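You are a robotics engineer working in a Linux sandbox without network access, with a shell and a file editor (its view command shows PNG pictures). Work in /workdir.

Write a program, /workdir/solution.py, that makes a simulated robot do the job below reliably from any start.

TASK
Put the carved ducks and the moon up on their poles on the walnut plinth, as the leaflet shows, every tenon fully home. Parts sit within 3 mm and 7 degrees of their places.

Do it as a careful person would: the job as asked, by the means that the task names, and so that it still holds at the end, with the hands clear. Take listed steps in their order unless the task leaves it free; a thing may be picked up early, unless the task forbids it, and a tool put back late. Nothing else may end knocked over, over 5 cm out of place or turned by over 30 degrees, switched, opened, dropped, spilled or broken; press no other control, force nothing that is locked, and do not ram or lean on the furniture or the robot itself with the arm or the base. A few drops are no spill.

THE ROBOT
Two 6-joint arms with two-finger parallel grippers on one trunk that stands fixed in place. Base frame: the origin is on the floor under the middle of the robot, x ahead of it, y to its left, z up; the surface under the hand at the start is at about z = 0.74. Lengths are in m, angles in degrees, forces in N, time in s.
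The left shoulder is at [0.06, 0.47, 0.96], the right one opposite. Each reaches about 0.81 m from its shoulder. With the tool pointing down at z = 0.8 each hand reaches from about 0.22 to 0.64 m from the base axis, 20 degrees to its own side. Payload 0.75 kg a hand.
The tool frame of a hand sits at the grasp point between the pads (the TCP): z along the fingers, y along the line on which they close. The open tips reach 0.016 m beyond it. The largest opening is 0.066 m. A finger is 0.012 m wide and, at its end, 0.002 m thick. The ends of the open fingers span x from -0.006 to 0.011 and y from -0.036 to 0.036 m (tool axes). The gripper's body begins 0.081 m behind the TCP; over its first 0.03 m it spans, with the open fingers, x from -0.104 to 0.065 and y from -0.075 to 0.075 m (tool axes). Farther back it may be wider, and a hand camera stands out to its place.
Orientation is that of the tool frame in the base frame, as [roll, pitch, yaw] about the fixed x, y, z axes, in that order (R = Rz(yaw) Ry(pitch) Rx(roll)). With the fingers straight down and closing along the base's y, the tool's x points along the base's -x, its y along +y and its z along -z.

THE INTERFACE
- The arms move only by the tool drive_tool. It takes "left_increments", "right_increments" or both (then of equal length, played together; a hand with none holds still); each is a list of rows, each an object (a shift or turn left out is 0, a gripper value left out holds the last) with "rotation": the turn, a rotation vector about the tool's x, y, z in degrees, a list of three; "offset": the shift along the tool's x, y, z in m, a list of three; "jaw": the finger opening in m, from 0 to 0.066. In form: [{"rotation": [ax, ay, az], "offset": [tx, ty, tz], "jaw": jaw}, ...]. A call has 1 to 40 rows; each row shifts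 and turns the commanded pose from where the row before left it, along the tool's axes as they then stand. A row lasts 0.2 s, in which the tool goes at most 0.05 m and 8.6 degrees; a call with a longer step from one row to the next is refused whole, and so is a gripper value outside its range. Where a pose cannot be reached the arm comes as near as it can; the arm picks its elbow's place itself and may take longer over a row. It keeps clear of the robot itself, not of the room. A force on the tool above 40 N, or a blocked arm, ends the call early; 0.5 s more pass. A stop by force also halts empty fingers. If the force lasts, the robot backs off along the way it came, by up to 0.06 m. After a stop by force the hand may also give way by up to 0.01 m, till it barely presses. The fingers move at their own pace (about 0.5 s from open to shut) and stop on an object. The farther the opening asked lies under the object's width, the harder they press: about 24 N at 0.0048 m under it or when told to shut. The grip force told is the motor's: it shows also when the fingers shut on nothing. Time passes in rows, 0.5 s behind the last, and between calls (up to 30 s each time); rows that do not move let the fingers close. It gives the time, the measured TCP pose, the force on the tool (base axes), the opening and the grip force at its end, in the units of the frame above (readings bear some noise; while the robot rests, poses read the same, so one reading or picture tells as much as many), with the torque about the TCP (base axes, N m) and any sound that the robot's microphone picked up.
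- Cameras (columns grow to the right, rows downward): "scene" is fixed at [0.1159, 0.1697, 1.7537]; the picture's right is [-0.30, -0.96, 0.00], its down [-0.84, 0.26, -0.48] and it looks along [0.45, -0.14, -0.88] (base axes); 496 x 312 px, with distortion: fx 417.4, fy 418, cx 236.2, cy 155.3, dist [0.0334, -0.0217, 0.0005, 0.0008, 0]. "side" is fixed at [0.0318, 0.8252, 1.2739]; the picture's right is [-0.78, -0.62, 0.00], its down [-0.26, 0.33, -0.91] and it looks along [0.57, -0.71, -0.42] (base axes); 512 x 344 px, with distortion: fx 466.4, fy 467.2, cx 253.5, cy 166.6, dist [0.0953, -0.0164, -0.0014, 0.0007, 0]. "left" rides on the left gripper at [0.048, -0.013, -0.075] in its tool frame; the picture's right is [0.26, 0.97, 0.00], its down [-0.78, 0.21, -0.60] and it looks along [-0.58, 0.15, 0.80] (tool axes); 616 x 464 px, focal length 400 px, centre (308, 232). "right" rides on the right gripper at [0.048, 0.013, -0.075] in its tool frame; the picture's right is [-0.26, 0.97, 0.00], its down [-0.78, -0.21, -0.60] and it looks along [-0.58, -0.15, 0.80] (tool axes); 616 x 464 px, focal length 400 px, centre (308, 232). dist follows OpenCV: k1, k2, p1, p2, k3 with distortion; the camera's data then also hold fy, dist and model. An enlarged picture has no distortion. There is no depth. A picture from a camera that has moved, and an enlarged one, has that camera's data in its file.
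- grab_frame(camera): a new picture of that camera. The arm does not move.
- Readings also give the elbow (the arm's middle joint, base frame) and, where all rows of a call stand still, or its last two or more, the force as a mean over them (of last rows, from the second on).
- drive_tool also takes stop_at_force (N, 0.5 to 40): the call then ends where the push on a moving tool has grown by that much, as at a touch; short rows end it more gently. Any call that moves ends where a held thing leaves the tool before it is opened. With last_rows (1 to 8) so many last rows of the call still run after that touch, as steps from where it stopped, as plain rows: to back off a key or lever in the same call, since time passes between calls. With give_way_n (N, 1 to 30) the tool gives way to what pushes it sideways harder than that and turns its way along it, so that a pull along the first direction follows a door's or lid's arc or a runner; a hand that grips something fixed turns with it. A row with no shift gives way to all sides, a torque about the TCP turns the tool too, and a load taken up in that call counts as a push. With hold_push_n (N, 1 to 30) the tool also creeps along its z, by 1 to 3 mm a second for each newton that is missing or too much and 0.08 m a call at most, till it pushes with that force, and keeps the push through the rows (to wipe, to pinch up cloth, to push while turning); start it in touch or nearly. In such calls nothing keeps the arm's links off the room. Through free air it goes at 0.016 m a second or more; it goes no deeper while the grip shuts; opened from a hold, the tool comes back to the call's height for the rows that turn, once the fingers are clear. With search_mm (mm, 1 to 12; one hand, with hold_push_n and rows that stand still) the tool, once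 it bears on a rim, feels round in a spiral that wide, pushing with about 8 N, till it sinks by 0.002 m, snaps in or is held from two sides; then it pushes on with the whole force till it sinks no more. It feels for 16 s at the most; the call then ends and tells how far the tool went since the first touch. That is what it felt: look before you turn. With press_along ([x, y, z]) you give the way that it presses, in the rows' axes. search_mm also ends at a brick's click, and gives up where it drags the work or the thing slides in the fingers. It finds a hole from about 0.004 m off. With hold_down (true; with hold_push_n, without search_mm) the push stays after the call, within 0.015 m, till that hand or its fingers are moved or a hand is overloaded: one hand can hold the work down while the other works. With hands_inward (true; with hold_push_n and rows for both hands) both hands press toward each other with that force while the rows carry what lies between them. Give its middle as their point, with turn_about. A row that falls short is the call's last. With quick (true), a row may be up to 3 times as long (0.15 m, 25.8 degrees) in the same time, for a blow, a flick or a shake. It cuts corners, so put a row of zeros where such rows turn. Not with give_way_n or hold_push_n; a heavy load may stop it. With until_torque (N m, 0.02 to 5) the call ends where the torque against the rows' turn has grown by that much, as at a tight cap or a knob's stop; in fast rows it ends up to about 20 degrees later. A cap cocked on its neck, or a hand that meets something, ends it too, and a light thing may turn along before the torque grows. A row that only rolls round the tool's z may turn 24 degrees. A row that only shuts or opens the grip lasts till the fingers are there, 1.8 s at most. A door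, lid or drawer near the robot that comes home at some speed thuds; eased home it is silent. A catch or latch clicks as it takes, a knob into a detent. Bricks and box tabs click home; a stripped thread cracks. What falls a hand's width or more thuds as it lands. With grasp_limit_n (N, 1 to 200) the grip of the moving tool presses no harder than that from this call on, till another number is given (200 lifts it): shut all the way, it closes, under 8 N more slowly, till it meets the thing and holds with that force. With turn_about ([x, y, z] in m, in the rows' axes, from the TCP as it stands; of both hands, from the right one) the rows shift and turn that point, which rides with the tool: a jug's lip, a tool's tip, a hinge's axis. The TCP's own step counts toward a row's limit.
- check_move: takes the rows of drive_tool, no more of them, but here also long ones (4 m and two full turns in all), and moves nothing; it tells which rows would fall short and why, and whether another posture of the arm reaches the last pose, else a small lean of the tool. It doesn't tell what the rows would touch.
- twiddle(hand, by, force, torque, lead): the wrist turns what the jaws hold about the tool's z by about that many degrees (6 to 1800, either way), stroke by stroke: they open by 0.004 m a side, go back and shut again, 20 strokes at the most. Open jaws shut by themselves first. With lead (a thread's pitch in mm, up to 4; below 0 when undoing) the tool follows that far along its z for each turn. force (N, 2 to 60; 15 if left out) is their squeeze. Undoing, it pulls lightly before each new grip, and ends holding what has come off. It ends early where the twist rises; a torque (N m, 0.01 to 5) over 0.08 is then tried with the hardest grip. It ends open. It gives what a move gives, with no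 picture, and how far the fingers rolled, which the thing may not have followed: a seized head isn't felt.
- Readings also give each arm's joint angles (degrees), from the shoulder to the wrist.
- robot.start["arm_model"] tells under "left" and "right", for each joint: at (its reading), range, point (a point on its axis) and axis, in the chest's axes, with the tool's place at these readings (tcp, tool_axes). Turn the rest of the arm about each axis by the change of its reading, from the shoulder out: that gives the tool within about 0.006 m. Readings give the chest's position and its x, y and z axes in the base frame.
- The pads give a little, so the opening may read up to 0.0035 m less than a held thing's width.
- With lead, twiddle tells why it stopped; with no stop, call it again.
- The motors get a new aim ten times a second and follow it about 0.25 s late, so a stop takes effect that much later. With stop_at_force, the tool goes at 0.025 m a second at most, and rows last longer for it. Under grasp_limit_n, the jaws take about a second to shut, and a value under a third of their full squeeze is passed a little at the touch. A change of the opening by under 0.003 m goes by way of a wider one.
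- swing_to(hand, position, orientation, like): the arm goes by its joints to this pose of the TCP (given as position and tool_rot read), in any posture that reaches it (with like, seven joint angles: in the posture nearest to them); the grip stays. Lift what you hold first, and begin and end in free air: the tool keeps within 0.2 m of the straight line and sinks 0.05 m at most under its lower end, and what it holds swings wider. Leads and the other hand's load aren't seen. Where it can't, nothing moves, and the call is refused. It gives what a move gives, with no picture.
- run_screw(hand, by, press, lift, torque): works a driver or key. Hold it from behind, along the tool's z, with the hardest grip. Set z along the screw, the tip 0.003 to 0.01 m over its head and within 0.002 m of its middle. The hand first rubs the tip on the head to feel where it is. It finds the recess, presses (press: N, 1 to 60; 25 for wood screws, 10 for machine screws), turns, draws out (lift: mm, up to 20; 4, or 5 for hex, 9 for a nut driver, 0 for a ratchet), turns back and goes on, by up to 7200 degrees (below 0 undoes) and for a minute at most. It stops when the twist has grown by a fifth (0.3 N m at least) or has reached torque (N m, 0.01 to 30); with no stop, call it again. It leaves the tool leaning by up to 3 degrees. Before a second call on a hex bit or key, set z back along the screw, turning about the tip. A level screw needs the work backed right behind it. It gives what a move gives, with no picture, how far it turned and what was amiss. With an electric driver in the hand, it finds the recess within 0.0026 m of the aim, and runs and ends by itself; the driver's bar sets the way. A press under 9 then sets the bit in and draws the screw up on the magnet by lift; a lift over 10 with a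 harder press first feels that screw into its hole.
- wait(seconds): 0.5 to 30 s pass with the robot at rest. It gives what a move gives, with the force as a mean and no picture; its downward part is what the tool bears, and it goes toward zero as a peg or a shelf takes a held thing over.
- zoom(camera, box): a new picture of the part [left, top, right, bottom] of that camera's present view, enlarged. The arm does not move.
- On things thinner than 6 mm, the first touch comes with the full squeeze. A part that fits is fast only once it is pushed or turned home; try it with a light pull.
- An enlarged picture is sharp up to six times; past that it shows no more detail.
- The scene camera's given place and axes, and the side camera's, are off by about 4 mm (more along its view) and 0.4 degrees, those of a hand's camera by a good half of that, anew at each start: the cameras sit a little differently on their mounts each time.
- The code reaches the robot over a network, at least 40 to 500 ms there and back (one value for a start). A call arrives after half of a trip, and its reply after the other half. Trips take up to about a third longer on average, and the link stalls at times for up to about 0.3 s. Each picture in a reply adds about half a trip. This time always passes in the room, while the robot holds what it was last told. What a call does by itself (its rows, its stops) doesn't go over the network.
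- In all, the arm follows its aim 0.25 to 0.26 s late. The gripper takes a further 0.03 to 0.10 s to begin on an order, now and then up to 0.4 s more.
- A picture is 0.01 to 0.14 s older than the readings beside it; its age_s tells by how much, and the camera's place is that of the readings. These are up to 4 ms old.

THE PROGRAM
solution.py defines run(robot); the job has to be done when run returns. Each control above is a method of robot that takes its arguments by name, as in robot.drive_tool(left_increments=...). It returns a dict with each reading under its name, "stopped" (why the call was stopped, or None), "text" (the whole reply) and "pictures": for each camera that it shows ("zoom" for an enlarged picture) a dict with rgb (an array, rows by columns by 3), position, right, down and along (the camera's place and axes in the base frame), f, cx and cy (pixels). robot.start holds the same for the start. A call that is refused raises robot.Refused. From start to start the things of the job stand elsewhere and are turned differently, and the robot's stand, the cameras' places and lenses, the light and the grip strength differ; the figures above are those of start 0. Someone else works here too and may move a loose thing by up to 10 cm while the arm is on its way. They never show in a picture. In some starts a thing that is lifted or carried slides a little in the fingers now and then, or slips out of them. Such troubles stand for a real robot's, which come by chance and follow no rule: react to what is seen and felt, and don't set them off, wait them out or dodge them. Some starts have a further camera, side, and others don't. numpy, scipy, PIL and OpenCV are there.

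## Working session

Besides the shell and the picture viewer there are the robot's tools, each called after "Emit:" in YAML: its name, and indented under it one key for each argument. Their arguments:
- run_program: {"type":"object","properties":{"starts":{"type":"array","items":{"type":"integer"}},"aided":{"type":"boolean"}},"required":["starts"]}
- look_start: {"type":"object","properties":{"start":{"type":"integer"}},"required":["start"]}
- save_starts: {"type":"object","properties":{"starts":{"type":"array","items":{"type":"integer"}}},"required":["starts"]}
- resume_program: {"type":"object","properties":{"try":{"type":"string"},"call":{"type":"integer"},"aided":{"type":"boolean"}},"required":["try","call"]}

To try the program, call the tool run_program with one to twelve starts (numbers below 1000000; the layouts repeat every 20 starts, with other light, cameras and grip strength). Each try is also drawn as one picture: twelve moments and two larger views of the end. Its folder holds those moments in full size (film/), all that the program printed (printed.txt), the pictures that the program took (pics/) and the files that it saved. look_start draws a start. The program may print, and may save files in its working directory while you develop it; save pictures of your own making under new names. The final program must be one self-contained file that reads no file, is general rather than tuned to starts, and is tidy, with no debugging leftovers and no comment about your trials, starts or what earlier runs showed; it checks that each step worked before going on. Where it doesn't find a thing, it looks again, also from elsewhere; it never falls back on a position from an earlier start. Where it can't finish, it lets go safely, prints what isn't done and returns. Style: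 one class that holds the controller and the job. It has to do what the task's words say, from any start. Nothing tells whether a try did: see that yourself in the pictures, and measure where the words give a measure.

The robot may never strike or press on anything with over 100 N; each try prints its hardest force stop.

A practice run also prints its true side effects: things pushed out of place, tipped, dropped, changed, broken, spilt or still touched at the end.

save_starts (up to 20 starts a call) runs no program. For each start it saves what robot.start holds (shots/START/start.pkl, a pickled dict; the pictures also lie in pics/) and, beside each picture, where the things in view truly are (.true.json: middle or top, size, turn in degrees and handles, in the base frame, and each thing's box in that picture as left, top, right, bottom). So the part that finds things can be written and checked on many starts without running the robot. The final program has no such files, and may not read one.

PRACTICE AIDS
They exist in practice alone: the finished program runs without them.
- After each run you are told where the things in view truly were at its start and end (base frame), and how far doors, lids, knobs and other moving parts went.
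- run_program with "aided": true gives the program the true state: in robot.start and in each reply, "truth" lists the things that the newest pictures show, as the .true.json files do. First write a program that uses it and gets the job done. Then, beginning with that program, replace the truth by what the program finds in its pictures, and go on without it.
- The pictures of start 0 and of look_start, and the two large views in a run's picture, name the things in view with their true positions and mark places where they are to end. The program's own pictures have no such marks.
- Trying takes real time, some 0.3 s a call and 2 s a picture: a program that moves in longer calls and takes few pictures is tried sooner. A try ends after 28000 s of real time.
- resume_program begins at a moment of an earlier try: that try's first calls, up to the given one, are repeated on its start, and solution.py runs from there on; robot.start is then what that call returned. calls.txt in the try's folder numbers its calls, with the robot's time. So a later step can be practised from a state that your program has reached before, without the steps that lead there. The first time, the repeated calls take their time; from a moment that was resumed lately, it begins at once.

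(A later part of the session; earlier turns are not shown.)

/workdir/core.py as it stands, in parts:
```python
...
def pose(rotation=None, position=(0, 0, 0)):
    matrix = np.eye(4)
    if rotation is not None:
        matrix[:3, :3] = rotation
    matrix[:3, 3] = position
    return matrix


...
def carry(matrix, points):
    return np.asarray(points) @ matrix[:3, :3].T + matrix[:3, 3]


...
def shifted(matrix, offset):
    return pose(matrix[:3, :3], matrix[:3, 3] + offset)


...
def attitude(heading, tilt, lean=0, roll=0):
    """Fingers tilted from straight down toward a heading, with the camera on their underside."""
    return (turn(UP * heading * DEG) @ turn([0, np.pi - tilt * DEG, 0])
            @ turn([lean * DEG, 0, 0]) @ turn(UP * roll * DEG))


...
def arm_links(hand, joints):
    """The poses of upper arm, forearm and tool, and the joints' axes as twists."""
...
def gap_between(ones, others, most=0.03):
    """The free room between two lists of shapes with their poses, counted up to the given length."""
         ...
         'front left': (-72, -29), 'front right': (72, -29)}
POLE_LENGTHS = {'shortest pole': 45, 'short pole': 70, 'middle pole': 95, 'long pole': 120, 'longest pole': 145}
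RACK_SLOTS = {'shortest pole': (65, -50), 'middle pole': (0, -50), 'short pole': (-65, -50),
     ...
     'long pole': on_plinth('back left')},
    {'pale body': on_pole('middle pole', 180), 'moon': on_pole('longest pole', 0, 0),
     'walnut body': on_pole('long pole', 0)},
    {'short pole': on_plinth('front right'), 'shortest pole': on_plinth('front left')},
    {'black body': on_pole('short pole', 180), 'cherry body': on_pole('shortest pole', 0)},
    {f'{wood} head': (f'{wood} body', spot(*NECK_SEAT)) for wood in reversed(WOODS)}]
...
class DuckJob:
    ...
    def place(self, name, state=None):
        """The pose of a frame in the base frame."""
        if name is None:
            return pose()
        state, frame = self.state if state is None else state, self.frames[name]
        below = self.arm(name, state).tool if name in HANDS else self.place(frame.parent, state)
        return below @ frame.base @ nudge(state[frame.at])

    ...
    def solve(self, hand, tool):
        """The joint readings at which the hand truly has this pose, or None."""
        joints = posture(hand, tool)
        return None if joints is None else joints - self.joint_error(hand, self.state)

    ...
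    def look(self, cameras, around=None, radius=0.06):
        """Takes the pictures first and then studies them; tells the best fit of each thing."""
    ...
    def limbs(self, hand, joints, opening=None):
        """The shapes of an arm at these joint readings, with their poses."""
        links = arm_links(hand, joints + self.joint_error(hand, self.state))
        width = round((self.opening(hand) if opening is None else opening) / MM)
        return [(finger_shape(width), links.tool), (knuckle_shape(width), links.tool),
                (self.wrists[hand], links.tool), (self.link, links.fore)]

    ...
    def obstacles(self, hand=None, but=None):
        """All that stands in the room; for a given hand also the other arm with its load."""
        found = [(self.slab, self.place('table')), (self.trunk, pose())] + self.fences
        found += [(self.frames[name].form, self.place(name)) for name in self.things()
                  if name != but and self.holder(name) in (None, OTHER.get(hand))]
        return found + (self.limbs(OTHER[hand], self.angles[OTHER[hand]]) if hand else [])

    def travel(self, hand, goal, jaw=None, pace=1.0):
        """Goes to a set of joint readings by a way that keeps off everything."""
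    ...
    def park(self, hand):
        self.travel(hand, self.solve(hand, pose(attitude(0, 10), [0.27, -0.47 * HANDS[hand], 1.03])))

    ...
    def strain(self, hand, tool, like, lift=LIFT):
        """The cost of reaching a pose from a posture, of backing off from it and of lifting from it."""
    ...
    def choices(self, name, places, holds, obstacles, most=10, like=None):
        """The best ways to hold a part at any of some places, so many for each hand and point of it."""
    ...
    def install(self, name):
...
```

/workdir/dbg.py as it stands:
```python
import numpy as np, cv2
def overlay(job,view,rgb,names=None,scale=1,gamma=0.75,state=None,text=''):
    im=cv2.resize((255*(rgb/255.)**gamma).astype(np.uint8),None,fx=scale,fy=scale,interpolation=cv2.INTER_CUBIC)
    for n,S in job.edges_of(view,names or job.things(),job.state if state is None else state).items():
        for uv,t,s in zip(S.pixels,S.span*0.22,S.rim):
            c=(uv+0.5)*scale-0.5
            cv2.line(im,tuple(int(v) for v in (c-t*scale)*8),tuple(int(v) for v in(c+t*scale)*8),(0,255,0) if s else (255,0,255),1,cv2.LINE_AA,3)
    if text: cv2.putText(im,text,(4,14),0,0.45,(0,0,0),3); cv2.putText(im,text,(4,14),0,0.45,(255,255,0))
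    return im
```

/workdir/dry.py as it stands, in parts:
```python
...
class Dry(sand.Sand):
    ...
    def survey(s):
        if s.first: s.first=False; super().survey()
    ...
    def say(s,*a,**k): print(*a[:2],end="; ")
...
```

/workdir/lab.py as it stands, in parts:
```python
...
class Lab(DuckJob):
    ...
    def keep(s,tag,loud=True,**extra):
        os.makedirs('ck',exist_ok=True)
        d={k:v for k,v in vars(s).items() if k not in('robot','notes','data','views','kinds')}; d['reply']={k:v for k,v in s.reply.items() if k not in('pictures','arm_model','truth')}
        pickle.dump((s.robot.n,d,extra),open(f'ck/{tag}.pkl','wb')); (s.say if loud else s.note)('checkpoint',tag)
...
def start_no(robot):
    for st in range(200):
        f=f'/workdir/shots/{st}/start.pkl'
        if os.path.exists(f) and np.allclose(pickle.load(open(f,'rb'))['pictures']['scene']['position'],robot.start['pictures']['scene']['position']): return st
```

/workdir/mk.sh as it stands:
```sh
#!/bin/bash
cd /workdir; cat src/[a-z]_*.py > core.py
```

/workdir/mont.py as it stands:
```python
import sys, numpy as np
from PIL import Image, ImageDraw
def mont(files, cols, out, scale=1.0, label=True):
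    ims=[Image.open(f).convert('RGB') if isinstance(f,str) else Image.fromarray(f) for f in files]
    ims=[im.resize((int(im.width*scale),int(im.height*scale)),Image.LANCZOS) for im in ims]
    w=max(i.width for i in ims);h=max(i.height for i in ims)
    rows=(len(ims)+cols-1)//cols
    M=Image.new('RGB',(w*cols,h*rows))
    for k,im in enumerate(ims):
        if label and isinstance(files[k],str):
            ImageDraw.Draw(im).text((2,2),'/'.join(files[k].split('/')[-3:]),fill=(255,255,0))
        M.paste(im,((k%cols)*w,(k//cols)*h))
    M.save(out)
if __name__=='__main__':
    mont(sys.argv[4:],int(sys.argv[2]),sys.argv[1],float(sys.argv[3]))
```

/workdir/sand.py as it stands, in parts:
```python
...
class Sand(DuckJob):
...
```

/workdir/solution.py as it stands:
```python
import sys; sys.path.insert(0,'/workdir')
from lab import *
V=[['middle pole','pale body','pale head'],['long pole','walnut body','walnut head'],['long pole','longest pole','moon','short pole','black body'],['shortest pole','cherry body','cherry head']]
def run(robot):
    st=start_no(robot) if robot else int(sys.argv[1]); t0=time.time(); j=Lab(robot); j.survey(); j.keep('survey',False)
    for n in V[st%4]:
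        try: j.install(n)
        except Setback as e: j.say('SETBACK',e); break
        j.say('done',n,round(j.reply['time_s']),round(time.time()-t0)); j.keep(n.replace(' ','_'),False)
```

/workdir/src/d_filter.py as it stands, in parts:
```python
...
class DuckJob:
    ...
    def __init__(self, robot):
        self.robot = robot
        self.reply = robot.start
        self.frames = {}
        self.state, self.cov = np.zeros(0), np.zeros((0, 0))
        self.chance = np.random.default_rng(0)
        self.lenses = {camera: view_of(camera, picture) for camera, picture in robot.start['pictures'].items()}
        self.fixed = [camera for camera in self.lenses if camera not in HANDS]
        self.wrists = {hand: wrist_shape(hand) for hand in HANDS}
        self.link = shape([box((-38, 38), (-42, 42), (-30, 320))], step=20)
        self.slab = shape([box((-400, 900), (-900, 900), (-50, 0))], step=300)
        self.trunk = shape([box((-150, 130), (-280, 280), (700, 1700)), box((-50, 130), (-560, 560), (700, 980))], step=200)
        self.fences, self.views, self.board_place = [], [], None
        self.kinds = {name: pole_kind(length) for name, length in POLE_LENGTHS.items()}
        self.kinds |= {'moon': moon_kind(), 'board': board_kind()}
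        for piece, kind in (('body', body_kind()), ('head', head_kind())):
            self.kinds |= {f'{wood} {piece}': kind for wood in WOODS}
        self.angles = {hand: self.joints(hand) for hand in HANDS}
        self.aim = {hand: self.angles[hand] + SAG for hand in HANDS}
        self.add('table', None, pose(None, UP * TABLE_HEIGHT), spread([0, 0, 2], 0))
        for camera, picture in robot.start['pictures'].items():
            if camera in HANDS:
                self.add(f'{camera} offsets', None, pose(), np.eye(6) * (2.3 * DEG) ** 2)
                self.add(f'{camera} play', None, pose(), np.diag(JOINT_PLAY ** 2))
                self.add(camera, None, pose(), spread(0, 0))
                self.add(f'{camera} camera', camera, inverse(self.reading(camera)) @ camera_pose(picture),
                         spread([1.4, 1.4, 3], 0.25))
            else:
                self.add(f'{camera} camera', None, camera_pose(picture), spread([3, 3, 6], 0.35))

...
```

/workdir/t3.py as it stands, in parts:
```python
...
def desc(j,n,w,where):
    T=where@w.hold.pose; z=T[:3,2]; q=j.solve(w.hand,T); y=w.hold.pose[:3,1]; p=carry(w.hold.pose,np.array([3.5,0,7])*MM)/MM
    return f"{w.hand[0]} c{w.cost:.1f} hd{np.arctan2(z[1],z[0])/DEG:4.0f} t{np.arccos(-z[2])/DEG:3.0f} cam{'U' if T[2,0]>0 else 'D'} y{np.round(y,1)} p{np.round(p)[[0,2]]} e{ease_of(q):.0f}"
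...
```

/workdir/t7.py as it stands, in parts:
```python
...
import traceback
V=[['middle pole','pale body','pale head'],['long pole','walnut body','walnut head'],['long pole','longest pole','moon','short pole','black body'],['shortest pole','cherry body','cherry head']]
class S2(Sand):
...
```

```bash
cd /workdir && cat > t8.py <<'E'
from t4 import *
j=Sand(int(sys.argv[1])); where=j.place('board'); ob=j.obstacles(but='board'); shift=np.array([.465-.555,0,0])
for w in j.choices('board',[where],product(HANDS,j.kinds['board'].grips),ob):
    T=shifted(where,shift)@w.hold.pose; st=j.strain(w.hand,T,w.joints)
    q=j.solve(w.hand,T)
    print(desc(j,'board',w,where),round(st,1), None if q is None else ((q/DEG).round(), [round(gap_between([l],[(j.trunk,pose())],.1)*1000) for l in j.limbs(w.hand,q)], arm_links(w.hand,q).fore[:3,3], carry(T,-UP*.2)))
E
python3 t8.py 0
```

```text
r c1.8 hd  -0 t 45 camU y[ 1. -0.  0.] p[50. 21.] e18 0.1 (array([ 61.,  30., 130., -98.,  39., -28.]), [100, 100, 30, -7], array([ 0.16, -0.29,  1.19]), array([ 0.21, -0.2 ,  0.91]))
r c1.9 hd  -0 t 45 camD y[-1.  0.  0.] p[50. 21.] e18 0.3 (array([ 60.,  30., 130., -98.,  38., 151.]), [100, 100, 35, -5], array([ 0.16, -0.3 ,  1.19]), array([ 0.21, -0.21,  0.91]))
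r c2.8 hd  -0 t 30 camU y[ 1. -0.  0.] p[50. 22.] e10 0.6 (array([ 54.,  26., 126., -70.,  26., -62.]), [100, 100, 57, 5], array([ 0.17, -0.32,  1.2 ]), array([ 0.25, -0.21,  0.94]))
r c3.0 hd   0 t 30 camD y[-1.  0.  0.] p[50. 22.] e10 0.6 (array([ 54.,  26., 125., -68.,  26., 115.]), [100, 100, 77, 7], array([ 0.17, -0.32,  1.2 ]), array([ 0.26, -0.21,  0.94]))
```

```bash
cd /workdir && python3 mont.py tmp/a.png 1 2 start0/pics/000_side.png shots/3/pics/000_scene.png 2>&1 | tail -2; ls shots/3/pics
```

```text
000_left.json
000_left.png
000_left.true.json
000_right.json
000_right.png
000_right.true.json
000_scene.json
000_scene.png
000_scene.true.json
000_side.json
000_side.png
000_side.true.json
```

View /workdir/tmp/a.png

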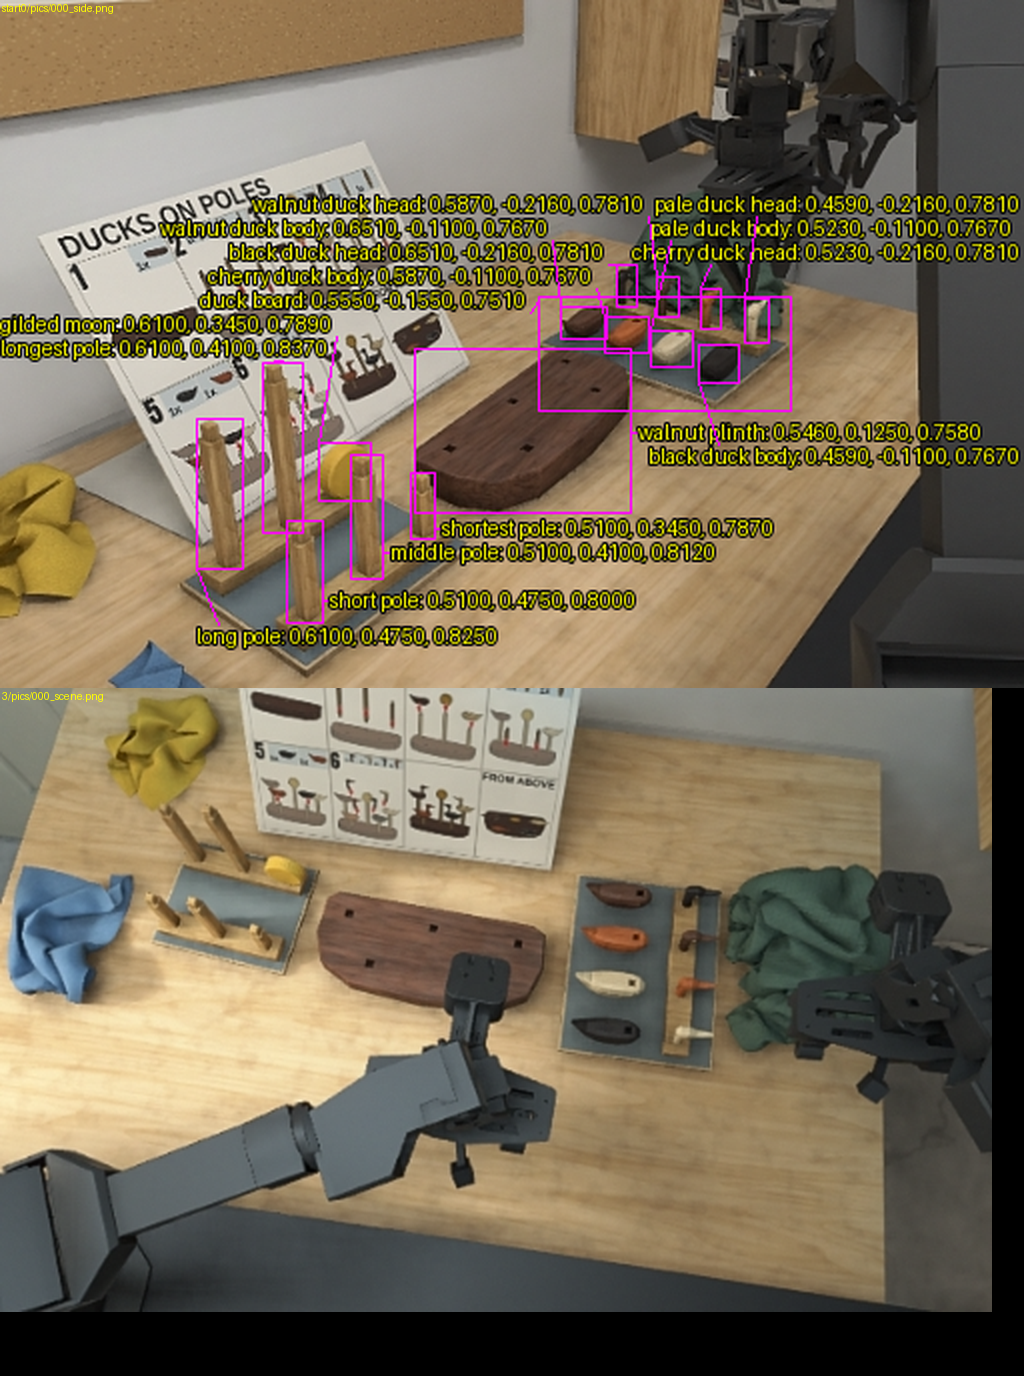

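```bash
cd /workdir && sed -i 's/box((-150, 130), (-280, 280), (700, 1700))/box((-150, 110), (-200, 200), (700, 1700))/' src/d_filter.py && ./mk.sh && (time python3 t7.py 2 0 1 | grep -v route) & (cd /workdir; sleep 1; python3 t7.py 7 5 3 | grep -v route); wait; cat dry.py
```

```text
"dry run of solution.py on the sandbox"
import sys,os,sand,lab,core,numpy as np
class Dry(sand.Sand):
    def __init__(s,robot): s.first=True; super().__init__(int(sys.argv[1]) if len(sys.argv)>1 else 0)
    def survey(s):
        if s.first: s.first=False; super().survey()
    k=0
    def say(s,*a,**k): print(*a[:2],end="; ")
    note=keep=say
    def ft(s,h): return 0
    tw=lab.Lab.tw; sd=lab.Lab.sd
lab.Lab=Dry
import runpy; runpy.run_path('solution.py')['run'](None); print('dry ok')
real	0m59.396s
user	0m58.761s
sys	0m0.246s
```

```bash
cd /workdir && cat > solution.py <<'E'
import sys; sys.path.insert(0,'/workdir')
from lab import *
V=[['middle pole','pale body','pale head'],['long pole','walnut body','walnut head'],['long pole','longest pole','moon','short pole','black body'],['shortest pole','cherry body','cherry head']]
def run(robot):
    st=start_no(robot) if robot else int(sys.argv[1]); t0=time.time(); j=Lab(robot); j.survey(); j.keep('survey',False)
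    if st==0:
        j.park('right'); j.travel('left',j.solve('left',pose(attitude(-130,60),[.33,.2,1.02]))); j.look(['left'])
    for n in V[st%4]:
        try: j.install(n)
        except Setback as e: j.say('SETBACK',e); break
        j.say('done',n,round(j.reply['time_s']),round(time.time()-t0)); j.keep(n.replace(' ','_'),False)
E
python3 dry.py 0
```

```text
survey False; done middle pole; middle_pole False; done pale body; pale_body False; done pale head; pale_head False; dry ok
```

Emit:
run_program:
  starts: [0,1,2,3,4,5,6,7]

```text
start 0: the program ran to its end; ended at 209 s after 136 calls; force stops 0; side effects: middle pole is still touched; picture: runs/016_start0/film.png
truly, at the start (base frame, m): walnut plinth middle [0.546, 0.125, 0.758], turned -85.0 degrees; shortest pole middle [0.51, 0.345, 0.787], turned -90.0 degrees; cherry duck body middle [0.587, -0.11, 0.767], turned -90.0 degrees; cherry duck head middle [0.523, -0.216, 0.781], turned -90.0 degrees; short pole middle [0.51, 0.475, 0.8], turned -90.0 degrees; black duck body middle [0.459, -0.11, 0.767], turned -90.0 degrees; black duck head middle [0.651, -0.216, 0.781], turned -90.0 degrees; middle pole middle [0.51, 0.41, 0.812], turned -90.0 degrees; pale duck body middle [0.523, -0.11, 0.767], turned -90.0 degrees; pale duck head middle [0.459, -0.216, 0.781], turned -90.0 degrees; long pole middle [0.61, 0.475, 0.825], turned -90.0 degrees; walnut duck body middle [0.651, -0.11, 0.767], turned -90.0 degrees; walnut duck head middle [0.587, -0.216, 0.781], turned -90.0 degrees; longest pole middle [0.61, 0.41, 0.837], turned -90.0 degrees; gilded moon middle [0.61, 0.345, 0.789], turned -90.0 degrees; duck board middle [0.555, -0.155, 0.751], turned -90.0 degrees
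truly, at the end (base frame, m): walnut plinth middle [0.546, 0.125, 0.758], turned -85.0 degrees; shortest pole middle [0.51, 0.345, 0.787], turned -90.0 degrees; cherry duck body middle [0.587, -0.11, 0.767], turned -90.0 degrees; cherry duck head middle [0.523, -0.216, 0.781], turned -90.0 degrees; short pole middle [0.51, 0.475, 0.8], turned -90.0 degrees; black duck body middle [0.459, -0.11, 0.767], turned -90.0 degrees; black duck head middle [0.651, -0.216, 0.781], turned -90.0 degrees; middle pole middle [0.591, 0.012, 0.846], turned 6.0 degrees; pale duck body middle [0.523, -0.11, 0.767], turned -90.0 degrees; pale duck head middle [0.459, -0.216, 0.781], turned -90.0 degrees; long pole middle [0.61, 0.475, 0.825], turned -90.0 degrees; walnut duck body middle [0.651, -0.11, 0.767], turned -90.0 degrees; walnut duck head middle [0.587, -0.216, 0.781], turned -90.0 degrees; longest pole middle [0.61, 0.41, 0.837], turned -90.0 degrees; gilded moon middle [0.61, 0.345, 0.789], turned -90.0 degrees; duck board middle [0.555, -0.155, 0.751], turned -90.0 degrees
[136] SETBACK the middle pole did not go into its seat

start 1: the program ran to its end; ended at 453 s after 318 calls; force stops 0; side effects: none; picture: runs/016_start1/film.png
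truly, at the start (base frame, m): walnut plinth middle [0.55, 0.13, 0.758], turned -90.0 degrees; shortest pole middle [0.521, 0.36, 0.787], turned -85.0 degrees; cherry duck body middle [0.587, -0.11, 0.767], turned -90.0 degrees; cherry duck head middle [0.523, -0.215, 0.781], turned -90.0 degrees; short pole middle [0.509, 0.489, 0.8], turned -85.0 degrees; black duck body middle [0.459, -0.11, 0.767], turned -90.0 degrees; black duck head middle [0.651, -0.215, 0.781], turned -90.0 degrees; middle pole middle [0.515, 0.425, 0.812], turned -85.0 degrees; pale duck body middle [0.523, -0.11, 0.767], turned -90.0 degrees; pale duck head middle [0.459, -0.215, 0.781], turned -90.0 degrees; long pole middle [0.609, 0.498, 0.825], turned -85.0 degrees; walnut duck body middle [0.651, -0.11, 0.767], turned -90.0 degrees; walnut duck head middle [0.587, -0.215, 0.781], turned -90.0 degrees; longest pole middle [0.614, 0.434, 0.837], turned -85.0 degrees; gilded moon middle [0.62, 0.369, 0.789], turned -85.0 degrees; blue duster middle [0.483, 0.624, 0.755]
truly, at the end (base frame, m): walnut plinth middle [0.55, 0.13, 0.758], turned -90.0 degrees; shortest pole middle [0.52, 0.36, 0.787], turned -85.0 degrees; cherry duck body middle [0.5, -0.114, 0.767], turned -91.0 degrees; cherry duck head middle [0.434, -0.217, 0.781], turned -91.0 degrees; short pole middle [0.508, 0.489, 0.8], turned -85.0 degrees; black duck body middle [0.371, -0.112, 0.767], turned -91.0 degrees; black duck head middle [0.562, -0.219, 0.781], turned -91.0 degrees; middle pole middle [0.514, 0.424, 0.812], turned -85.0 degrees; pale duck body middle [0.436, -0.113, 0.767], turned -91.0 degrees; pale duck head middle [0.37, -0.216, 0.781], turned -91.0 degrees; long pole middle [0.585, 0.245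, 0.837], turned -90.0 degrees; walnut duck body middle [0.586, 0.254, 0.915], turned -90.0 degrees; walnut duck head middle [0.586, 0.215, 0.943], turned -90.0 degrees; longest pole middle [0.614, 0.434, 0.837], turned -85.0 degrees; gilded moon middle [0.62, 0.369, 0.789], turned -85.0 degrees; duck board middle [0.466, -0.157, 0.751], turned -91.0 degrees
[119] done long pole 154 353
[239] done walnut body 329 843
[318] done walnut head 452 1081

start 2: the program ran to its end; ended at 510 s after 345 calls; force stops 0; side effects: none; picture: runs/016_start2/film.png
truly, at the start (base frame, m): walnut plinth middle [0.528, 0.126, 0.758], turned -88.0 degrees; shortest pole middle [0.52, 0.344, 0.787], turned -91.0 degrees; cherry duck body middle [0.587, -0.11, 0.767], turned -90.0 degrees; cherry duck head middle [0.523, -0.216, 0.781], turned -90.0 degrees; short pole middle [0.523, 0.474, 0.8], turned -91.0 degrees; black duck body middle [0.459, -0.11, 0.767], turned -90.0 degrees; black duck head middle [0.651, -0.216, 0.781], turned -90.0 degrees; middle pole middle [0.522, 0.409, 0.812], turned -91.0 degrees; pale duck body middle [0.523, -0.11, 0.767], turned -90.0 degrees; pale duck head middle [0.459, -0.216, 0.781], turned -90.0 degrees; long pole middle [0.623, 0.471, 0.825], turned -91.0 degrees; walnut duck body middle [0.651, -0.11, 0.767], turned -90.0 degrees; walnut duck head middle [0.587, -0.216, 0.781], turned -90.0 degrees; longest pole middle [0.622, 0.406, 0.837], turned -91.0 degrees; gilded moon middle [0.62, 0.341, 0.789], turned -91.0 degrees; duck board middle [0.555, -0.155, 0.751], turned -90.0 degrees
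truly, at the end (base frame, m): walnut plinth middle [0.528, 0.126, 0.758], turned -88.0 degrees; shortest pole middle [0.52, 0.344, 0.787], turned -91.0 degrees; cherry duck body middle [0.5, -0.115, 0.767], turned -91.0 degrees; cherry duck head middle [0.435, -0.219, 0.781], turned -91.0 degrees; short pole middle [0.502, 0.053, 0.812], turned 2.0 degrees; black duck body middle [0.502, 0.045, 0.865], turned 92.0 degrees; black duck head middle [0.563, -0.22, 0.781], turned -91.0 degrees; middle pole middle [0.522, 0.409, 0.812], turned -91.0 degrees; pale duck body middle [0.436, -0.114, 0.767], turned -91.0 degrees; pale duck head middle [0.371, -0.218, 0.781], turned -91.0 degrees; long pole middle [0.56, 0.242, 0.837], turned -87.0 degrees; walnut duck body middle [0.564, -0.115, 0.767], turned -91.0 degrees; walnut duck head middle [0.499, -0.22, 0.781], turned -91.0 degrees; longest pole middle [0.563, 0.127, 0.849], turned 3.0 degrees; gilded moon middle [0.563, 0.127, 0.946], turned -88.0 degrees; duck board middle [0.468, -0.159, 0.751], turned -91.0 degrees
[77] done long pole 104 244
[133] done longest pole 190 400
[184] done moon 260 550
[239] done short pole 346 759
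[345] done black body 510 1132

start 3: the program ran to its end; ended at 415 s after 254 calls; force stops 0; side effects: none; picture: runs/016_start3/film.png
truly, at the start (base frame, m): walnut plinth middle [0.528, 0.131, 0.758], turned -93.0 degrees; shortest pole middle [0.514, 0.35, 0.787], turned -96.0 degrees; cherry duck body middle [0.587, -0.11, 0.767], turned -90.0 degrees; cherry duck head middle [0.523, -0.216, 0.781], turned -90.0 degrees; short pole middle [0.528, 0.479, 0.8], turned -96.0 degrees; black duck body middle [0.459, -0.11, 0.767], turned -90.0 degrees; black duck head middle [0.651, -0.216, 0.781], turned -90.0 degrees; middle pole middle [0.521, 0.414, 0.812], turned -96.0 degrees; pale duck body middle [0.523, -0.11, 0.767], turned -90.0 degrees; pale duck head middle [0.459, -0.216, 0.781], turned -90.0 degrees; long pole middle [0.627, 0.468, 0.825], turned -96.0 degrees; walnut duck body middle [0.651, -0.11, 0.767], turned -90.0 degrees; walnut duck head middle [0.587, -0.216, 0.781], turned -90.0 degrees; longest pole middle [0.62, 0.403, 0.837], turned -96.0 degrees; gilded moon middle [0.613, 0.338, 0.789], turned -96.0 degrees; green t-shirt middle [0.608, -0.36, 0.784]
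truly, at the end (base frame, m): walnut plinth middle [0.528, 0.131, 0.758], turned -93.0 degrees; shortest pole middle [0.503, 0.204, 0.799], turned -93.0 degrees; cherry duck body middle [0.503, 0.212, 0.84], turned -93.0 degrees; cherry duck head middle [0.501, 0.174, 0.868], turned -93.0 degrees; short pole middle [0.528, 0.479, 0.8], turned -96.0 degrees; black duck body middle [0.371, -0.113, 0.767], turned -90.0 degrees; black duck head middle [0.564, -0.218, 0.781], turned -90.0 degrees; middle pole middle [0.521, 0.414, 0.812], turned -96.0 degrees; pale duck body middle [0.436, -0.113, 0.767], turned -90.0 degrees; pale duck head middle [0.372, -0.218, 0.781], turned -90.0 degrees; long pole middle [0.627, 0.468, 0.825], turned -96.0 degrees; walnut duck body middle [0.564, -0.113, 0.767], turned -90.0 degrees; walnut duck head middle [0.5, -0.218, 0.781], turned -90.0 degrees; longest pole middle [0.62, 0.403, 0.837], turned -96.0 degrees; gilded moon middle [0.613, 0.338, 0.789], turned -96.0 degrees; pole board middle [0.571, 0.409, 0.757], turned -96.0 degrees
[74] done shortest pole 107 233
[177] done cherry body 284 728
[254] done cherry head 414 995

start 4: the program ran to its end; ended at 175 s after 131 calls; force stops 0; side effects: middle pole is still touched; picture: runs/016_start4/film.png
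truly, at the start (base frame, m): walnut plinth middle [0.543, 0.125, 0.758], turned -84.0 degrees; shortest pole middle [0.517, 0.351, 0.787], turned -85.0 degrees; cherry duck body middle [0.587, -0.11, 0.767], turned -90.0 degrees; cherry duck head middle [0.523, -0.216, 0.781], turned -90.0 degrees; short pole middle [0.506, 0.48, 0.8], turned -85.0 degrees; black duck body middle [0.459, -0.11, 0.767], turned -90.0 degrees; black duck head middle [0.651, -0.216, 0.781], turned -90.0 degrees; middle pole middle [0.511, 0.416, 0.812], turned -85.0 degrees; pale duck body middle [0.523, -0.11, 0.767], turned -90.0 degrees; pale duck head middle [0.459, -0.216, 0.781], turned -90.0 degrees; long pole middle [0.605, 0.489, 0.825], turned -85.0 degrees; walnut duck body middle [0.651, -0.11, 0.767], turned -90.0 degrees; walnut duck head middle [0.587, -0.216, 0.781], turned -90.0 degrees; longest pole middle [0.611, 0.424, 0.837], turned -85.0 degrees; gilded moon middle [0.617, 0.36, 0.789], turned -85.0 degrees; duck board middle [0.555, -0.155, 0.751], turned -90.0 degrees
truly, at the end (base frame, m): walnut plinth middle [0.543, 0.125, 0.758], turned -84.0 degrees; shortest pole middle [0.517, 0.351, 0.787], turned -85.0 degrees; cherry duck body middle [0.587, -0.11, 0.767], turned -90.0 degrees; cherry duck head middle [0.523, -0.216, 0.781], turned -90.0 degrees; short pole middle [0.506, 0.48, 0.8], turned -85.0 degrees; black duck body middle [0.459, -0.11, 0.767], turned -90.0 degrees; black duck head middle [0.651, -0.216, 0.781], turned -90.0 degrees; middle pole middle [0.589, 0.013, 0.84], turned -83.0 degrees; pale duck body middle [0.523, -0.11, 0.767], turned -90.0 degrees; pale duck head middle [0.459, -0.216, 0.781], turned -90.0 degrees; long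 pole middle [0.605, 0.489, 0.825], turned -85.0 degrees; walnut duck body middle [0.651, -0.11, 0.767], turned -90.0 degrees; walnut duck head middle [0.587, -0.216, 0.781], turned -90.0 degrees; longest pole middle [0.611, 0.424, 0.837], turned -85.0 degrees; gilded moon middle [0.617, 0.36, 0.789], turned -85.0 degrees; duck board middle [0.555, -0.155, 0.751], turned -90.0 degrees
[131] SETBACK the middle pole did not go into its seat

start 5: the program ran to its end; ended at 660 s after 346 calls; force stops 0; side effects: none; picture: runs/016_start5/film.png
truly, at the start (base frame, m): walnut plinth middle [0.539, 0.133, 0.758], turned -88.0 degrees; shortest pole middle [0.511, 0.351, 0.787], turned -90.0 degrees; cherry duck body middle [0.587, -0.11, 0.767], turned -90.0 degrees; cherry duck head middle [0.523, -0.215, 0.781], turned -90.0 degrees; short pole middle [0.511, 0.481, 0.8], turned -90.0 degrees; black duck body middle [0.459, -0.11, 0.767], turned -90.0 degrees; black duck head middle [0.651, -0.215, 0.781], turned -90.0 degrees; middle pole middle [0.511, 0.416, 0.812], turned -90.0 degrees; pale duck body middle [0.523, -0.11, 0.767], turned -90.0 degrees; pale duck head middle [0.459, -0.215, 0.781], turned -90.0 degrees; long pole middle [0.611, 0.481, 0.825], turned -90.0 degrees; walnut duck body middle [0.651, -0.11, 0.767], turned -90.0 degrees; walnut duck head middle [0.587, -0.215, 0.781], turned -90.0 degrees; longest pole middle [0.611, 0.416, 0.837], turned -90.0 degrees; gilded moon middle [0.611, 0.351, 0.789], turned -90.0 degrees; duck board middle [0.555, -0.155, 0.751], turned -90.0 degrees
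truly, at the end (base frame, m): walnut plinth middle [0.539, 0.133, 0.758], turned -88.0 degrees; shortest pole middle [0.511, 0.351, 0.787], turned -90.0 degrees; cherry duck body middle [0.497, -0.116, 0.767], turned -91.0 degrees; cherry duck head middle [0.431, -0.219, 0.781], turned -91.0 degrees; short pole middle [0.51, 0.481, 0.8], turned -90.0 degrees; black duck body middle [0.369, -0.114, 0.767], turned -91.0 degrees; black duck head middle [0.559, -0.221, 0.781], turned -91.0 degrees; middle pole middle [0.511, 0.416, 0.812], turned -90.0 degrees; pale duck body middle [0.433, -0.115, 0.767], turned -91.0 degrees; pale duck head middle [0.367, -0.218, 0.781], turned -91.0 degrees; long pole middle [0.57, 0.249, 0.837], turned -89.0 degrees; walnut duck body middle [0.57, 0.257, 0.915], turned -89.0 degrees; walnut duck head middle [0.571, 0.219, 0.943], turned -91.0 degrees; longest pole middle [0.611, 0.416, 0.837], turned -90.0 degrees; gilded moon middle [0.611, 0.351, 0.789], turned -90.0 degrees; duck leaflet middle [0.777, 0.191, 0.873], turned -86.0 degrees
[114] done long pole 198 383
[270] done walnut body 501 1107
[346] done walnut head 658 1449

start 6: the program ran to its end; ended at 292 s after 199 calls; force stops 0; side effects: longest pole is still touched; picture: runs/016_start6/film.png
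truly, at the start (base frame, m): walnut plinth middle [0.55, 0.13, 0.758], turned -90.0 degrees; shortest pole middle [0.52, 0.363, 0.787], turned -90.0 degrees; cherry duck body middle [0.587, -0.11, 0.767], turned -90.0 degrees; cherry duck head middle [0.523, -0.216, 0.781], turned -90.0 degrees; short pole middle [0.521, 0.493, 0.8], turned -90.0 degrees; black duck body middle [0.459, -0.11, 0.767], turned -90.0 degrees; black duck head middle [0.651, -0.216, 0.781], turned -90.0 degrees; middle pole middle [0.521, 0.428, 0.812], turned -90.0 degrees; pale duck body middle [0.523, -0.11, 0.767], turned -90.0 degrees; pale duck head middle [0.459, -0.216, 0.781], turned -90.0 degrees; long pole middle [0.621, 0.492, 0.825], turned -90.0 degrees; walnut duck body middle [0.651, -0.11, 0.767], turned -90.0 degrees; walnut duck head middle [0.587, -0.216, 0.781], turned -90.0 degrees; longest pole middle [0.621, 0.427, 0.837], turned -90.0 degrees; gilded moon middle [0.62, 0.362, 0.789], turned -90.0 degrees; green t-shirt middle [0.608, -0.36, 0.784]
truly, at the end (base frame, m): walnut plinth middle [0.55, 0.13, 0.758], turned -90.0 degrees; shortest pole middle [0.521, 0.363, 0.787], turned -90.0 degrees; cherry duck body middle [0.587, -0.11, 0.767], turned -90.0 degrees; cherry duck head middle [0.523, -0.216, 0.781], turned -90.0 degrees; short pole middle [0.522, 0.493, 0.8], turned -90.0 degrees; black duck body middle [0.459, -0.11, 0.767], turned -90.0 degrees; black duck head middle [0.651, -0.216, 0.781], turned -90.0 degrees; middle pole middle [0.522, 0.428, 0.812], turned -90.0 degrees; pale duck body middle [0.523, -0.11, 0.767], turned -90.0 degrees; pale duck head middle [0.459, -0.216, 0.781], turned -90.0 degrees; long pole middle [0.585, 0.245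, 0.837], turned -90.0 degrees; walnut duck body middle [0.651, -0.11, 0.767], turned -90.0 degrees; walnut duck head middle [0.587, -0.216, 0.781], turned -90.0 degrees; longest pole middle [0.583, 0.13, 0.864], turned 1.0 degrees; gilded moon middle [0.621, 0.363, 0.789], turned -90.0 degrees; duck leaflet middle [0.786, 0.189, 0.873], turned -86.0 degrees
[96] done long pole 138 304
[199] SETBACK the longest pole did not go into its seat

start 7: the program ran to its end; ended at 448 s after 274 calls; force stops 0; side effects: none; picture: runs/016_start7/film.png
truly, at the start (base frame, m): walnut plinth middle [0.55, 0.131, 0.758], turned -99.0 degrees; shortest pole middle [0.508, 0.355, 0.787], turned -91.0 degrees; cherry duck body middle [0.587, -0.11, 0.767], turned -90.0 degrees; cherry duck head middle [0.523, -0.216, 0.781], turned -90.0 degrees; short pole middle [0.511, 0.485, 0.8], turned -91.0 degrees; black duck body middle [0.459, -0.11, 0.767], turned -90.0 degrees; black duck head middle [0.651, -0.216, 0.781], turned -90.0 degrees; middle pole middle [0.51, 0.42, 0.812], turned -91.0 degrees; pale duck body middle [0.523, -0.11, 0.767], turned -90.0 degrees; pale duck head middle [0.459, -0.216, 0.781], turned -90.0 degrees; long pole middle [0.611, 0.483, 0.825], turned -91.0 degrees; walnut duck body middle [0.651, -0.11, 0.767], turned -90.0 degrees; walnut duck head middle [0.587, -0.216, 0.781], turned -90.0 degrees; longest pole middle [0.61, 0.418, 0.837], turned -91.0 degrees; gilded moon middle [0.608, 0.353, 0.789], turned -91.0 degrees; duck board middle [0.555, -0.155, 0.751], turned -90.0 degrees
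truly, at the end (base frame, m): walnut plinth middle [0.55, 0.131, 0.758], turned -99.0 degrees; shortest pole middle [0.533, 0.207, 0.799], turned -101.0 degrees; cherry duck body middle [0.535, 0.215, 0.84], turned -103.0 degrees; cherry duck head middle [0.526, 0.177, 0.868], turned -103.0 degrees; short pole middle [0.511, 0.483, 0.8], turned -91.0 degrees; black duck body middle [0.368, -0.11, 0.767], turned -91.0 degrees; black duck head middle [0.557, -0.219, 0.781], turned -91.0 degrees; middle pole middle [0.51, 0.418, 0.812], turned -91.0 degrees; pale duck body middle [0.431, -0.112, 0.767], turned -91.0 degrees; pale duck head middle [0.365, -0.216, 0.781], turned -91.0 degrees; long pole middle [0.611, 0.482, 0.825], turned -91.0 degrees; walnut duck body middle [0.559, -0.115, 0.767], turned -91.0 degrees; walnut duck head middle [0.493, -0.218, 0.781], turned -91.0 degrees; longest pole middle [0.61, 0.417, 0.837], turned -91.0 degrees; gilded moon middle [0.609, 0.352, 0.789], turned -91.0 degrees; duck board middle [0.462, -0.157, 0.751], turned -91.0 degrees
[74] done shortest pole 107 220
[180] done cherry body 285 674
[274] done cherry head 447 1030
```

```bash
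cd /workdir
sed -n '/mount/,$p' runs/016_start0/notes.txt | cut -c1-200 | head -70
```

```text
[48] mount middle pole
[48] checkpoint m_middle_pole
[55] pic 19 right f400 2.5s plinth:74 board:73 rack:84 shortestP:79 shortP:66 paleB:86 cherryB:85 walnutB:85 cherryH:90 walnutH:67 blackH:69 middleP:81
[55] pic 20 left f400 1.0s middleP:85
[55]    see [-6.12  4.94 39.7  -0.16  1.2  -1.85] [3.33 2.52 2.05 0.72 0.85 0.92]
[56]    glide [-0.37 -1.18 20.75 -0.24  0.56 -0.31] [-9.1 11.7  1.3]
[58]    settle [ 1.06 -0.27 17.3  -0.1  -0.13  0.06] [-8.1 12.6  1.2]
[64] pic 21 right f1749 0.3s plinth:80 middleP:83
[64] pic 22 left f400 0.6s middleP:84
[64] pic 23 scene f2504 0.2s plinth:90
[64] pic 24 side f2817 0.5s plinth:83 board:79 cherryB:81 walnutB:90 middleP:80
[64]    see [ 2.84 -1.21 19.03 -0.18 -0.78 -1.63] [0.22 0.19 0.2  0.2  0.18 0.44]
[69]    settle [-0.47 -1.82 15.02 -0.41 -0.01  0.38] [-4.2  6.6  1.9]
[70]    glide [-0.07  0.76 12.24  0.18 -0.03 -0.07] [-3.6  4.2  3. ]
[71]    glide [ 0.48 -0.51 15.04 -0.24 -0.21  0.14] [ 0.5 -1.  -5.3]
[75] pic 25 right f1736 0.3s plinth:79 middleP:82
[75] pic 26 left f400 0.5s middleP:84
[75]    see [ 1.24 -1.01 19.29 -0.95 -0.79 -0.08] [1.53 1.02 0.96 0.36 0.47 0.53]
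[76]    glide [-0.5   0.52 22.62  0.    0.04 -0.1 ] [-1.4  1.8  0.7]
[77]    settle [-0.79 -0.69 17.69  0.06  0.37 -0.22] [-7.2 11.1  3.4]
[83] pic 27 right f1749 0.7s plinth:78 middleP:85
[83] pic 28 left f400 0.7s middleP:83
[83] pic 29 scene f2504 0.4s plinth:91
[83] pic 30 side f2782 0.7s plinth:84 board:74 cherryB:82 walnutB:90 middleP:78
[83]    see [-0.05  0.8  18.57  0.64  0.28 -0.3 ] [0.24 0.2  0.2  0.19 0.17 0.41]
[88]    settle [ 0.03 -1.14 15.03 -0.1   0.03  0.22] [-6.6 10.7  2. ]
[89]    glide [-0.1   0.29 11.16  0.1   0.2  -0.02] [-0.8 -1.7  2.6]
[90]    glide [-1.84 -0.99 17.39 -0.22  0.2   0.15] [ 1.1 -2.5 -3.5]
[94] pic 31 right f1720 0.3s plinth:79 middleP:84
[94] pic 32 left f400 0.6s middleP:83
[94]    see [-0.59 -1.94 19.55 -0.71 -0.22 -0.31] [1.5  0.99 0.97 0.35 0.45 0.52]
[95]    glide [ 1.51 -0.71 27.23  0.05 -0.4  -0.02] [-8.  13.3  1.6]
[98]    settle [-0.61 -0.2  17.32  0.2   0.37 -0.41] [ 3.5 -4.3  1.6]
[104] pic 33 right f1724 0.7s plinth:79 middleP:85
[104] pic 34 left f400 0.4s middleP:83
[104] pic 35 scene f2504 0.3s plinth:91
[104] pic 36 side f2782 0.5s plinth:84 board:74 cherryB:83 walnutB:90 middleP:79
[104]    see [-0.64  0.42 17.33  0.44  0.39 -0.19] [0.24 0.2  0.2  0.19 0.17 0.41]
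[109]    settle [ 0.71  0.13 13.9  -0.02  0.2  -0.43] [ 5.7 -5.6  0. ]
[110]    glide [ 0.28  0.26 13.05  0.29  0.42 -0.48] [-5.6  7.4  2.8]
[111]    glide [-0.06 -0.99 17.92 -0.07 -0.16  0.36] [ 1.6 -0.8 -5.1]
[115] pic 37 right f1720 0.3s plinth:80 middleP:83
[115] pic 38 left f400 0.4s middleP:84
[115]    see [ 0.57 -0.94 21.44 -0.26 -0.5   0.2 ] [1.42 0.92 0.93 0.34 0.45 0.51]
[116]    glide [ 0.94  0.89 23.21  0.29 -0.34 -0.08] [-3.6  7.2  0.2]
[119]    settle [ 0.36  1.69 19.21  0.57  0.08 -0.22] [ 1.3 -3.3  2.5]
[125] pic 39 right f1720 0.6s plinth:79 middleP:82
[125] pic 40 left f400 0.5s middleP:84
[125] pic 41 scene f2504 0.6s plinth:91
[125] pic 42 side f2782 0.8s plinth:84 board:79 cherryB:81 walnutB:87 middleP:79
[125]    see [-0.23  1.09 16.26  0.48  0.16  0.06] [0.24 0.2  0.2  0.2  0.17 0.41]
[130]    settle [-2.26  1.36 14.6   0.03  0.34  0.19] [-8.9 13.   2.1]
[131]    glide [ 0.23  0.93 12.35  0.69  0.36 -0.37] [ 4.9 -8.4  3.6]
[132]    glide [ 1.26 -0.96 20.47  0.01 -0.7   0.19] [ 4.1 -4.7 -4.2]
[136] pic 43 right f1720 0.3s plinth:81 middleP:82
[136] pic 44 left f400 0.6s middleP:85
[136]    see [ 1.95 -2.29 22.07 -0.62 -0.68 -0.3 ] [1.5  0.98 0.99 0.36 0.46 0.53]
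[136] SETBACK the middle pole did not go into its seat
```

```bash
cd /workdir && sed -n '/mount/,$p' runs/016_start4/notes.txt | grep -v pic | cut -c1-200 | head -40; echo; sed -n '/mount longest/,$p' runs/016_start6/notes.txt | grep -v pic | cut -c1-200 | head -40
```

```text
[42] mount middle pole
[42] checkpoint m_middle_pole
[48]    see [-0.95 -3.39 37.11 -0.4   0.97 -0.36] [0.45 0.65 0.41 0.23 0.23 0.53]
[49]    glide [-3.79  2.85 21.66  0.05  0.2   0.05] [ 1.1 -1.3  2.4]
[51]    settle [ 0.01  1.18 17.92  0.08  0.03 -0.01] [ 1.8 -0.1  2.7]
[57]    see [-0.76 -0.35 16.67 -0.51  0.09 -0.64] [0.16 0.19 0.18 0.13 0.13 0.35]
[62]    settle [ 0.71  1.51 16.32  0.42 -0.1   0.01] [ 3.3 -1.2  0.7]
[63]    glide [ 0.5  -0.65 13.25  0.06 -0.07 -0.21] [-3.5  3.4  3.8]
[64]    glide [-0.37 -0.3  15.54  0.3   0.24 -0.43] [ 8.9 -4.2 -4.4]
[68]    see [ 0.42 -0.98 16.79  0.16 -0.41 -0.61] [0.47 0.76 0.48 0.19 0.23 0.45]
[69]    glide [-0.08  0.12 20.36  0.04 -0.14 -0.22] [ 0.1 -1.2 -6. ]
[72]    settle [ 0.24  0.63 17.95  0.21  0.16  0.13] [-9.7  6.2  1.4]
[78]    see [ 0.1   0.08 18.08  0.25  0.29  0.14] [0.16 0.21 0.18 0.12 0.13 0.36]
[83]    settle [ 1.6  -2.21 14.25  0.05  0.25 -0.21] [ 4.6 -1.1  0.7]
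[84]    glide [ 0.8   1.36 13.87  0.19 -0.59  0.04] [ 0.5 -1.1  2.4]
[85]    glide [-1.08  0.08 14.69  0.23 -0.12 -0.49] [ 2.7 -2.2 -4.9]
[89]    see [-1.75 -0.02 14.94 -0.08 -0.08 -0.28] [0.42 0.68 0.4  0.17 0.22 0.44]
[90]    glide [ 0.43  1.21 21.23  0.27  0.03 -0.15] [ 1.1 -0.2 -4.9]
[93]    settle [ 1.04  0.75 18.2   0.11 -0.18  0.25] [-0.7 -0.5  2.3]
[99]    see [ 1.27  0.58 19.18  0.2   0.01  0.11] [0.16 0.21 0.17 0.12 0.13 0.37]
[104]    settle [ 1.34  0.18 14.3   0.14 -0.07  0.11] [0.5 0.8 0.1]
[105]    glide [ 0.16  1.89 14.31  0.11 -0.18  0.32] [-5.3  2.8  3.6]
[106]    glide [-1.53  1.28 16.22  0.17  0.41 -0.23] [-0.5 -0.5 -4.9]
[110]    see [ 0.01  0.72 18.18  0.18 -0.21 -0.58] [0.46 0.73 0.45 0.18 0.21 0.44]
[111]    glide [-0.29  1.07 20.44  0.29  0.   -0.03] [14.2 -7.4 -4.1]
[114]    settle [ 0.74  0.07 18.23  0.11 -0.06  0.08] [-3.6  2.5  1.3]
[120]    see [ 0.17 -0.26 18.68  0.13  0.19  0.18] [0.16 0.2  0.17 0.12 0.13 0.35]
[125]    settle [-0.3  -0.44 14.85 -0.12 -0.    0.05] [-1.9  1.1  0.7]
[126]    glide [ 1.19  0.77 13.29  0.01 -0.2   0.15] [-12.6   8.6   3.8]
[127]    glide [-0.36 -0.33 12.44  0.23  0.48 -0.24] [ 2.3 -0.4 -5.9]
[131]    see [ 0.73 -1.25 16.03  0.38 -0.07 -0.85] [0.43 0.69 0.42 0.17 0.21 0.43]
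[131] SETBACK the middle pole did not go into its seat

[116] mount longest pole
[116] checkpoint m_longest_pole
[123]    see [ 0.79  1.7  40.44  0.99  0.78 -0.4 ] [1.65 2.36 1.4  0.44 0.42 0.53]
[124]    glide [-0.85  2.99 24.71  0.26 -0.49 -0.01] [ 0.7 -1.5  2.3]
[126]    settle [ 0.54 -0.21 18.13 -0.06  0.    0.03] [ 1.5 -0.2  2.5]
[132]    see [ 1.62 -2.14 17.07 -0.38 -0.03 -0.92] [0.17 0.2  0.17 0.17 0.15 0.33]
[136]    settle [-0.13 -0.25 16.29 -0.1   0.07  0.09] [ 2.1 -1.1  1.8]
[137]    glide [ 0.56  0.51 12.91  0.19 -0.03 -0.25] [ 0.  -0.7  4.8]
[138]    glide [-0.27 -2.34 14.81 -0.63  0.15  0.41] [ 0.8 -0.6 -4.4]
[142]    see [ 1.85 -1.29 16.39 -0.35 -0.3  -0.41] [0.79 1.15 0.71 0.26 0.25 0.38]
[143]    glide [-1.21 -0.6  21.06 -0.05  0.3  -0.37] [ 3.1 -1.6 -4.6]
[145]    settle [ 0.3   0.95 17.7   0.09 -0.02  0.06] [0.9 0.8 1.7]
[151]    see [-0.87  1.77 17.45  0.29  0.24 -0.56] [0.17 0.2  0.17 0.16 0.15 0.33]
[153]    settle [ 0.42 -0.08 16.7  -0.04 -0.16  0.08] [-1.4  1.   0.5]
[154]    glide [ 1.99  2.67 13.82  0.65 -0.12 -0.47] [ 2.6 -2.3  5.5]
[155]    glide [-0.13 -1.44 14.74 -0.22  0.01  0.1 ] [ 0.1 -0.6 -5.1]
[159]    see [ 0.92 -1.51 15.3  -0.63  0.01  0.43] [0.76 1.07 0.68 0.24 0.24 0.37]
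[160]    glide [ 1.82  1.66 23.14  0.43 -0.35 -0.03] [ 10.5 -10.1  -1.7]
[162]    settle [ 0.64  0.39 18.51  0.   -0.04 -0.2 ] [ 0.7 -0.2  2.8]
[168]    see [ 0.66  0.74 18.33  0.14  0.08 -1.38] [0.17 0.2  0.16 0.16 0.15 0.33]
[173]    settle [-0.4   0.09 15.92 -0.05 -0.05  0.18] [-2.3  1.8  1.4]
[174]    glide [ 0.68  0.98 12.94  0.31  0.01 -0.11] [ 1.2 -1.   4. ]
[175]    glide [ 0.33 -2.37 15.18 -0.49  0.14 -0.13] [ 1.6 -1.2 -4.3]
[179]    see [ 0.99 -1.43 17.2  -0.43  0.12  0.16] [0.81 1.16 0.75 0.25 0.25 0.38]
[180]    glide [ 1.16  0.54 21.21  0.01 -0.1   0.18] [ 7.9 -8.  -2.7]
[182]    settle [-0.39  0.31 18.24  0.25 -0.07  0.07] [-0.6  0.1  1.7]
[188]    see [-1.41 -1.23 17.8  -0.1   0.07  0.51] [0.16 0.19 0.16 0.15 0.15 0.32]
[193]    settle [ 0.38 -0.34 18.57 -0.21 -0.    0.32] [0.4 0.6 2.5]
[194]    glide [ 1.1   1.95 12.61  0.41  0.09 -0.44] [ 1.6 -1.7  5.7]
[195]    glide [-0.7  -1.64 13.93 -0.36  0.25  0.2 ] [ 0.9  0.5 -4.8]
[199]    see [-0.13 -1.94 14.27 -0.28  0.04  0.04] [0.86 1.26 0.81 0.25 0.24 0.37]
[199] SETBACK the longest pole did not go into its seat
```

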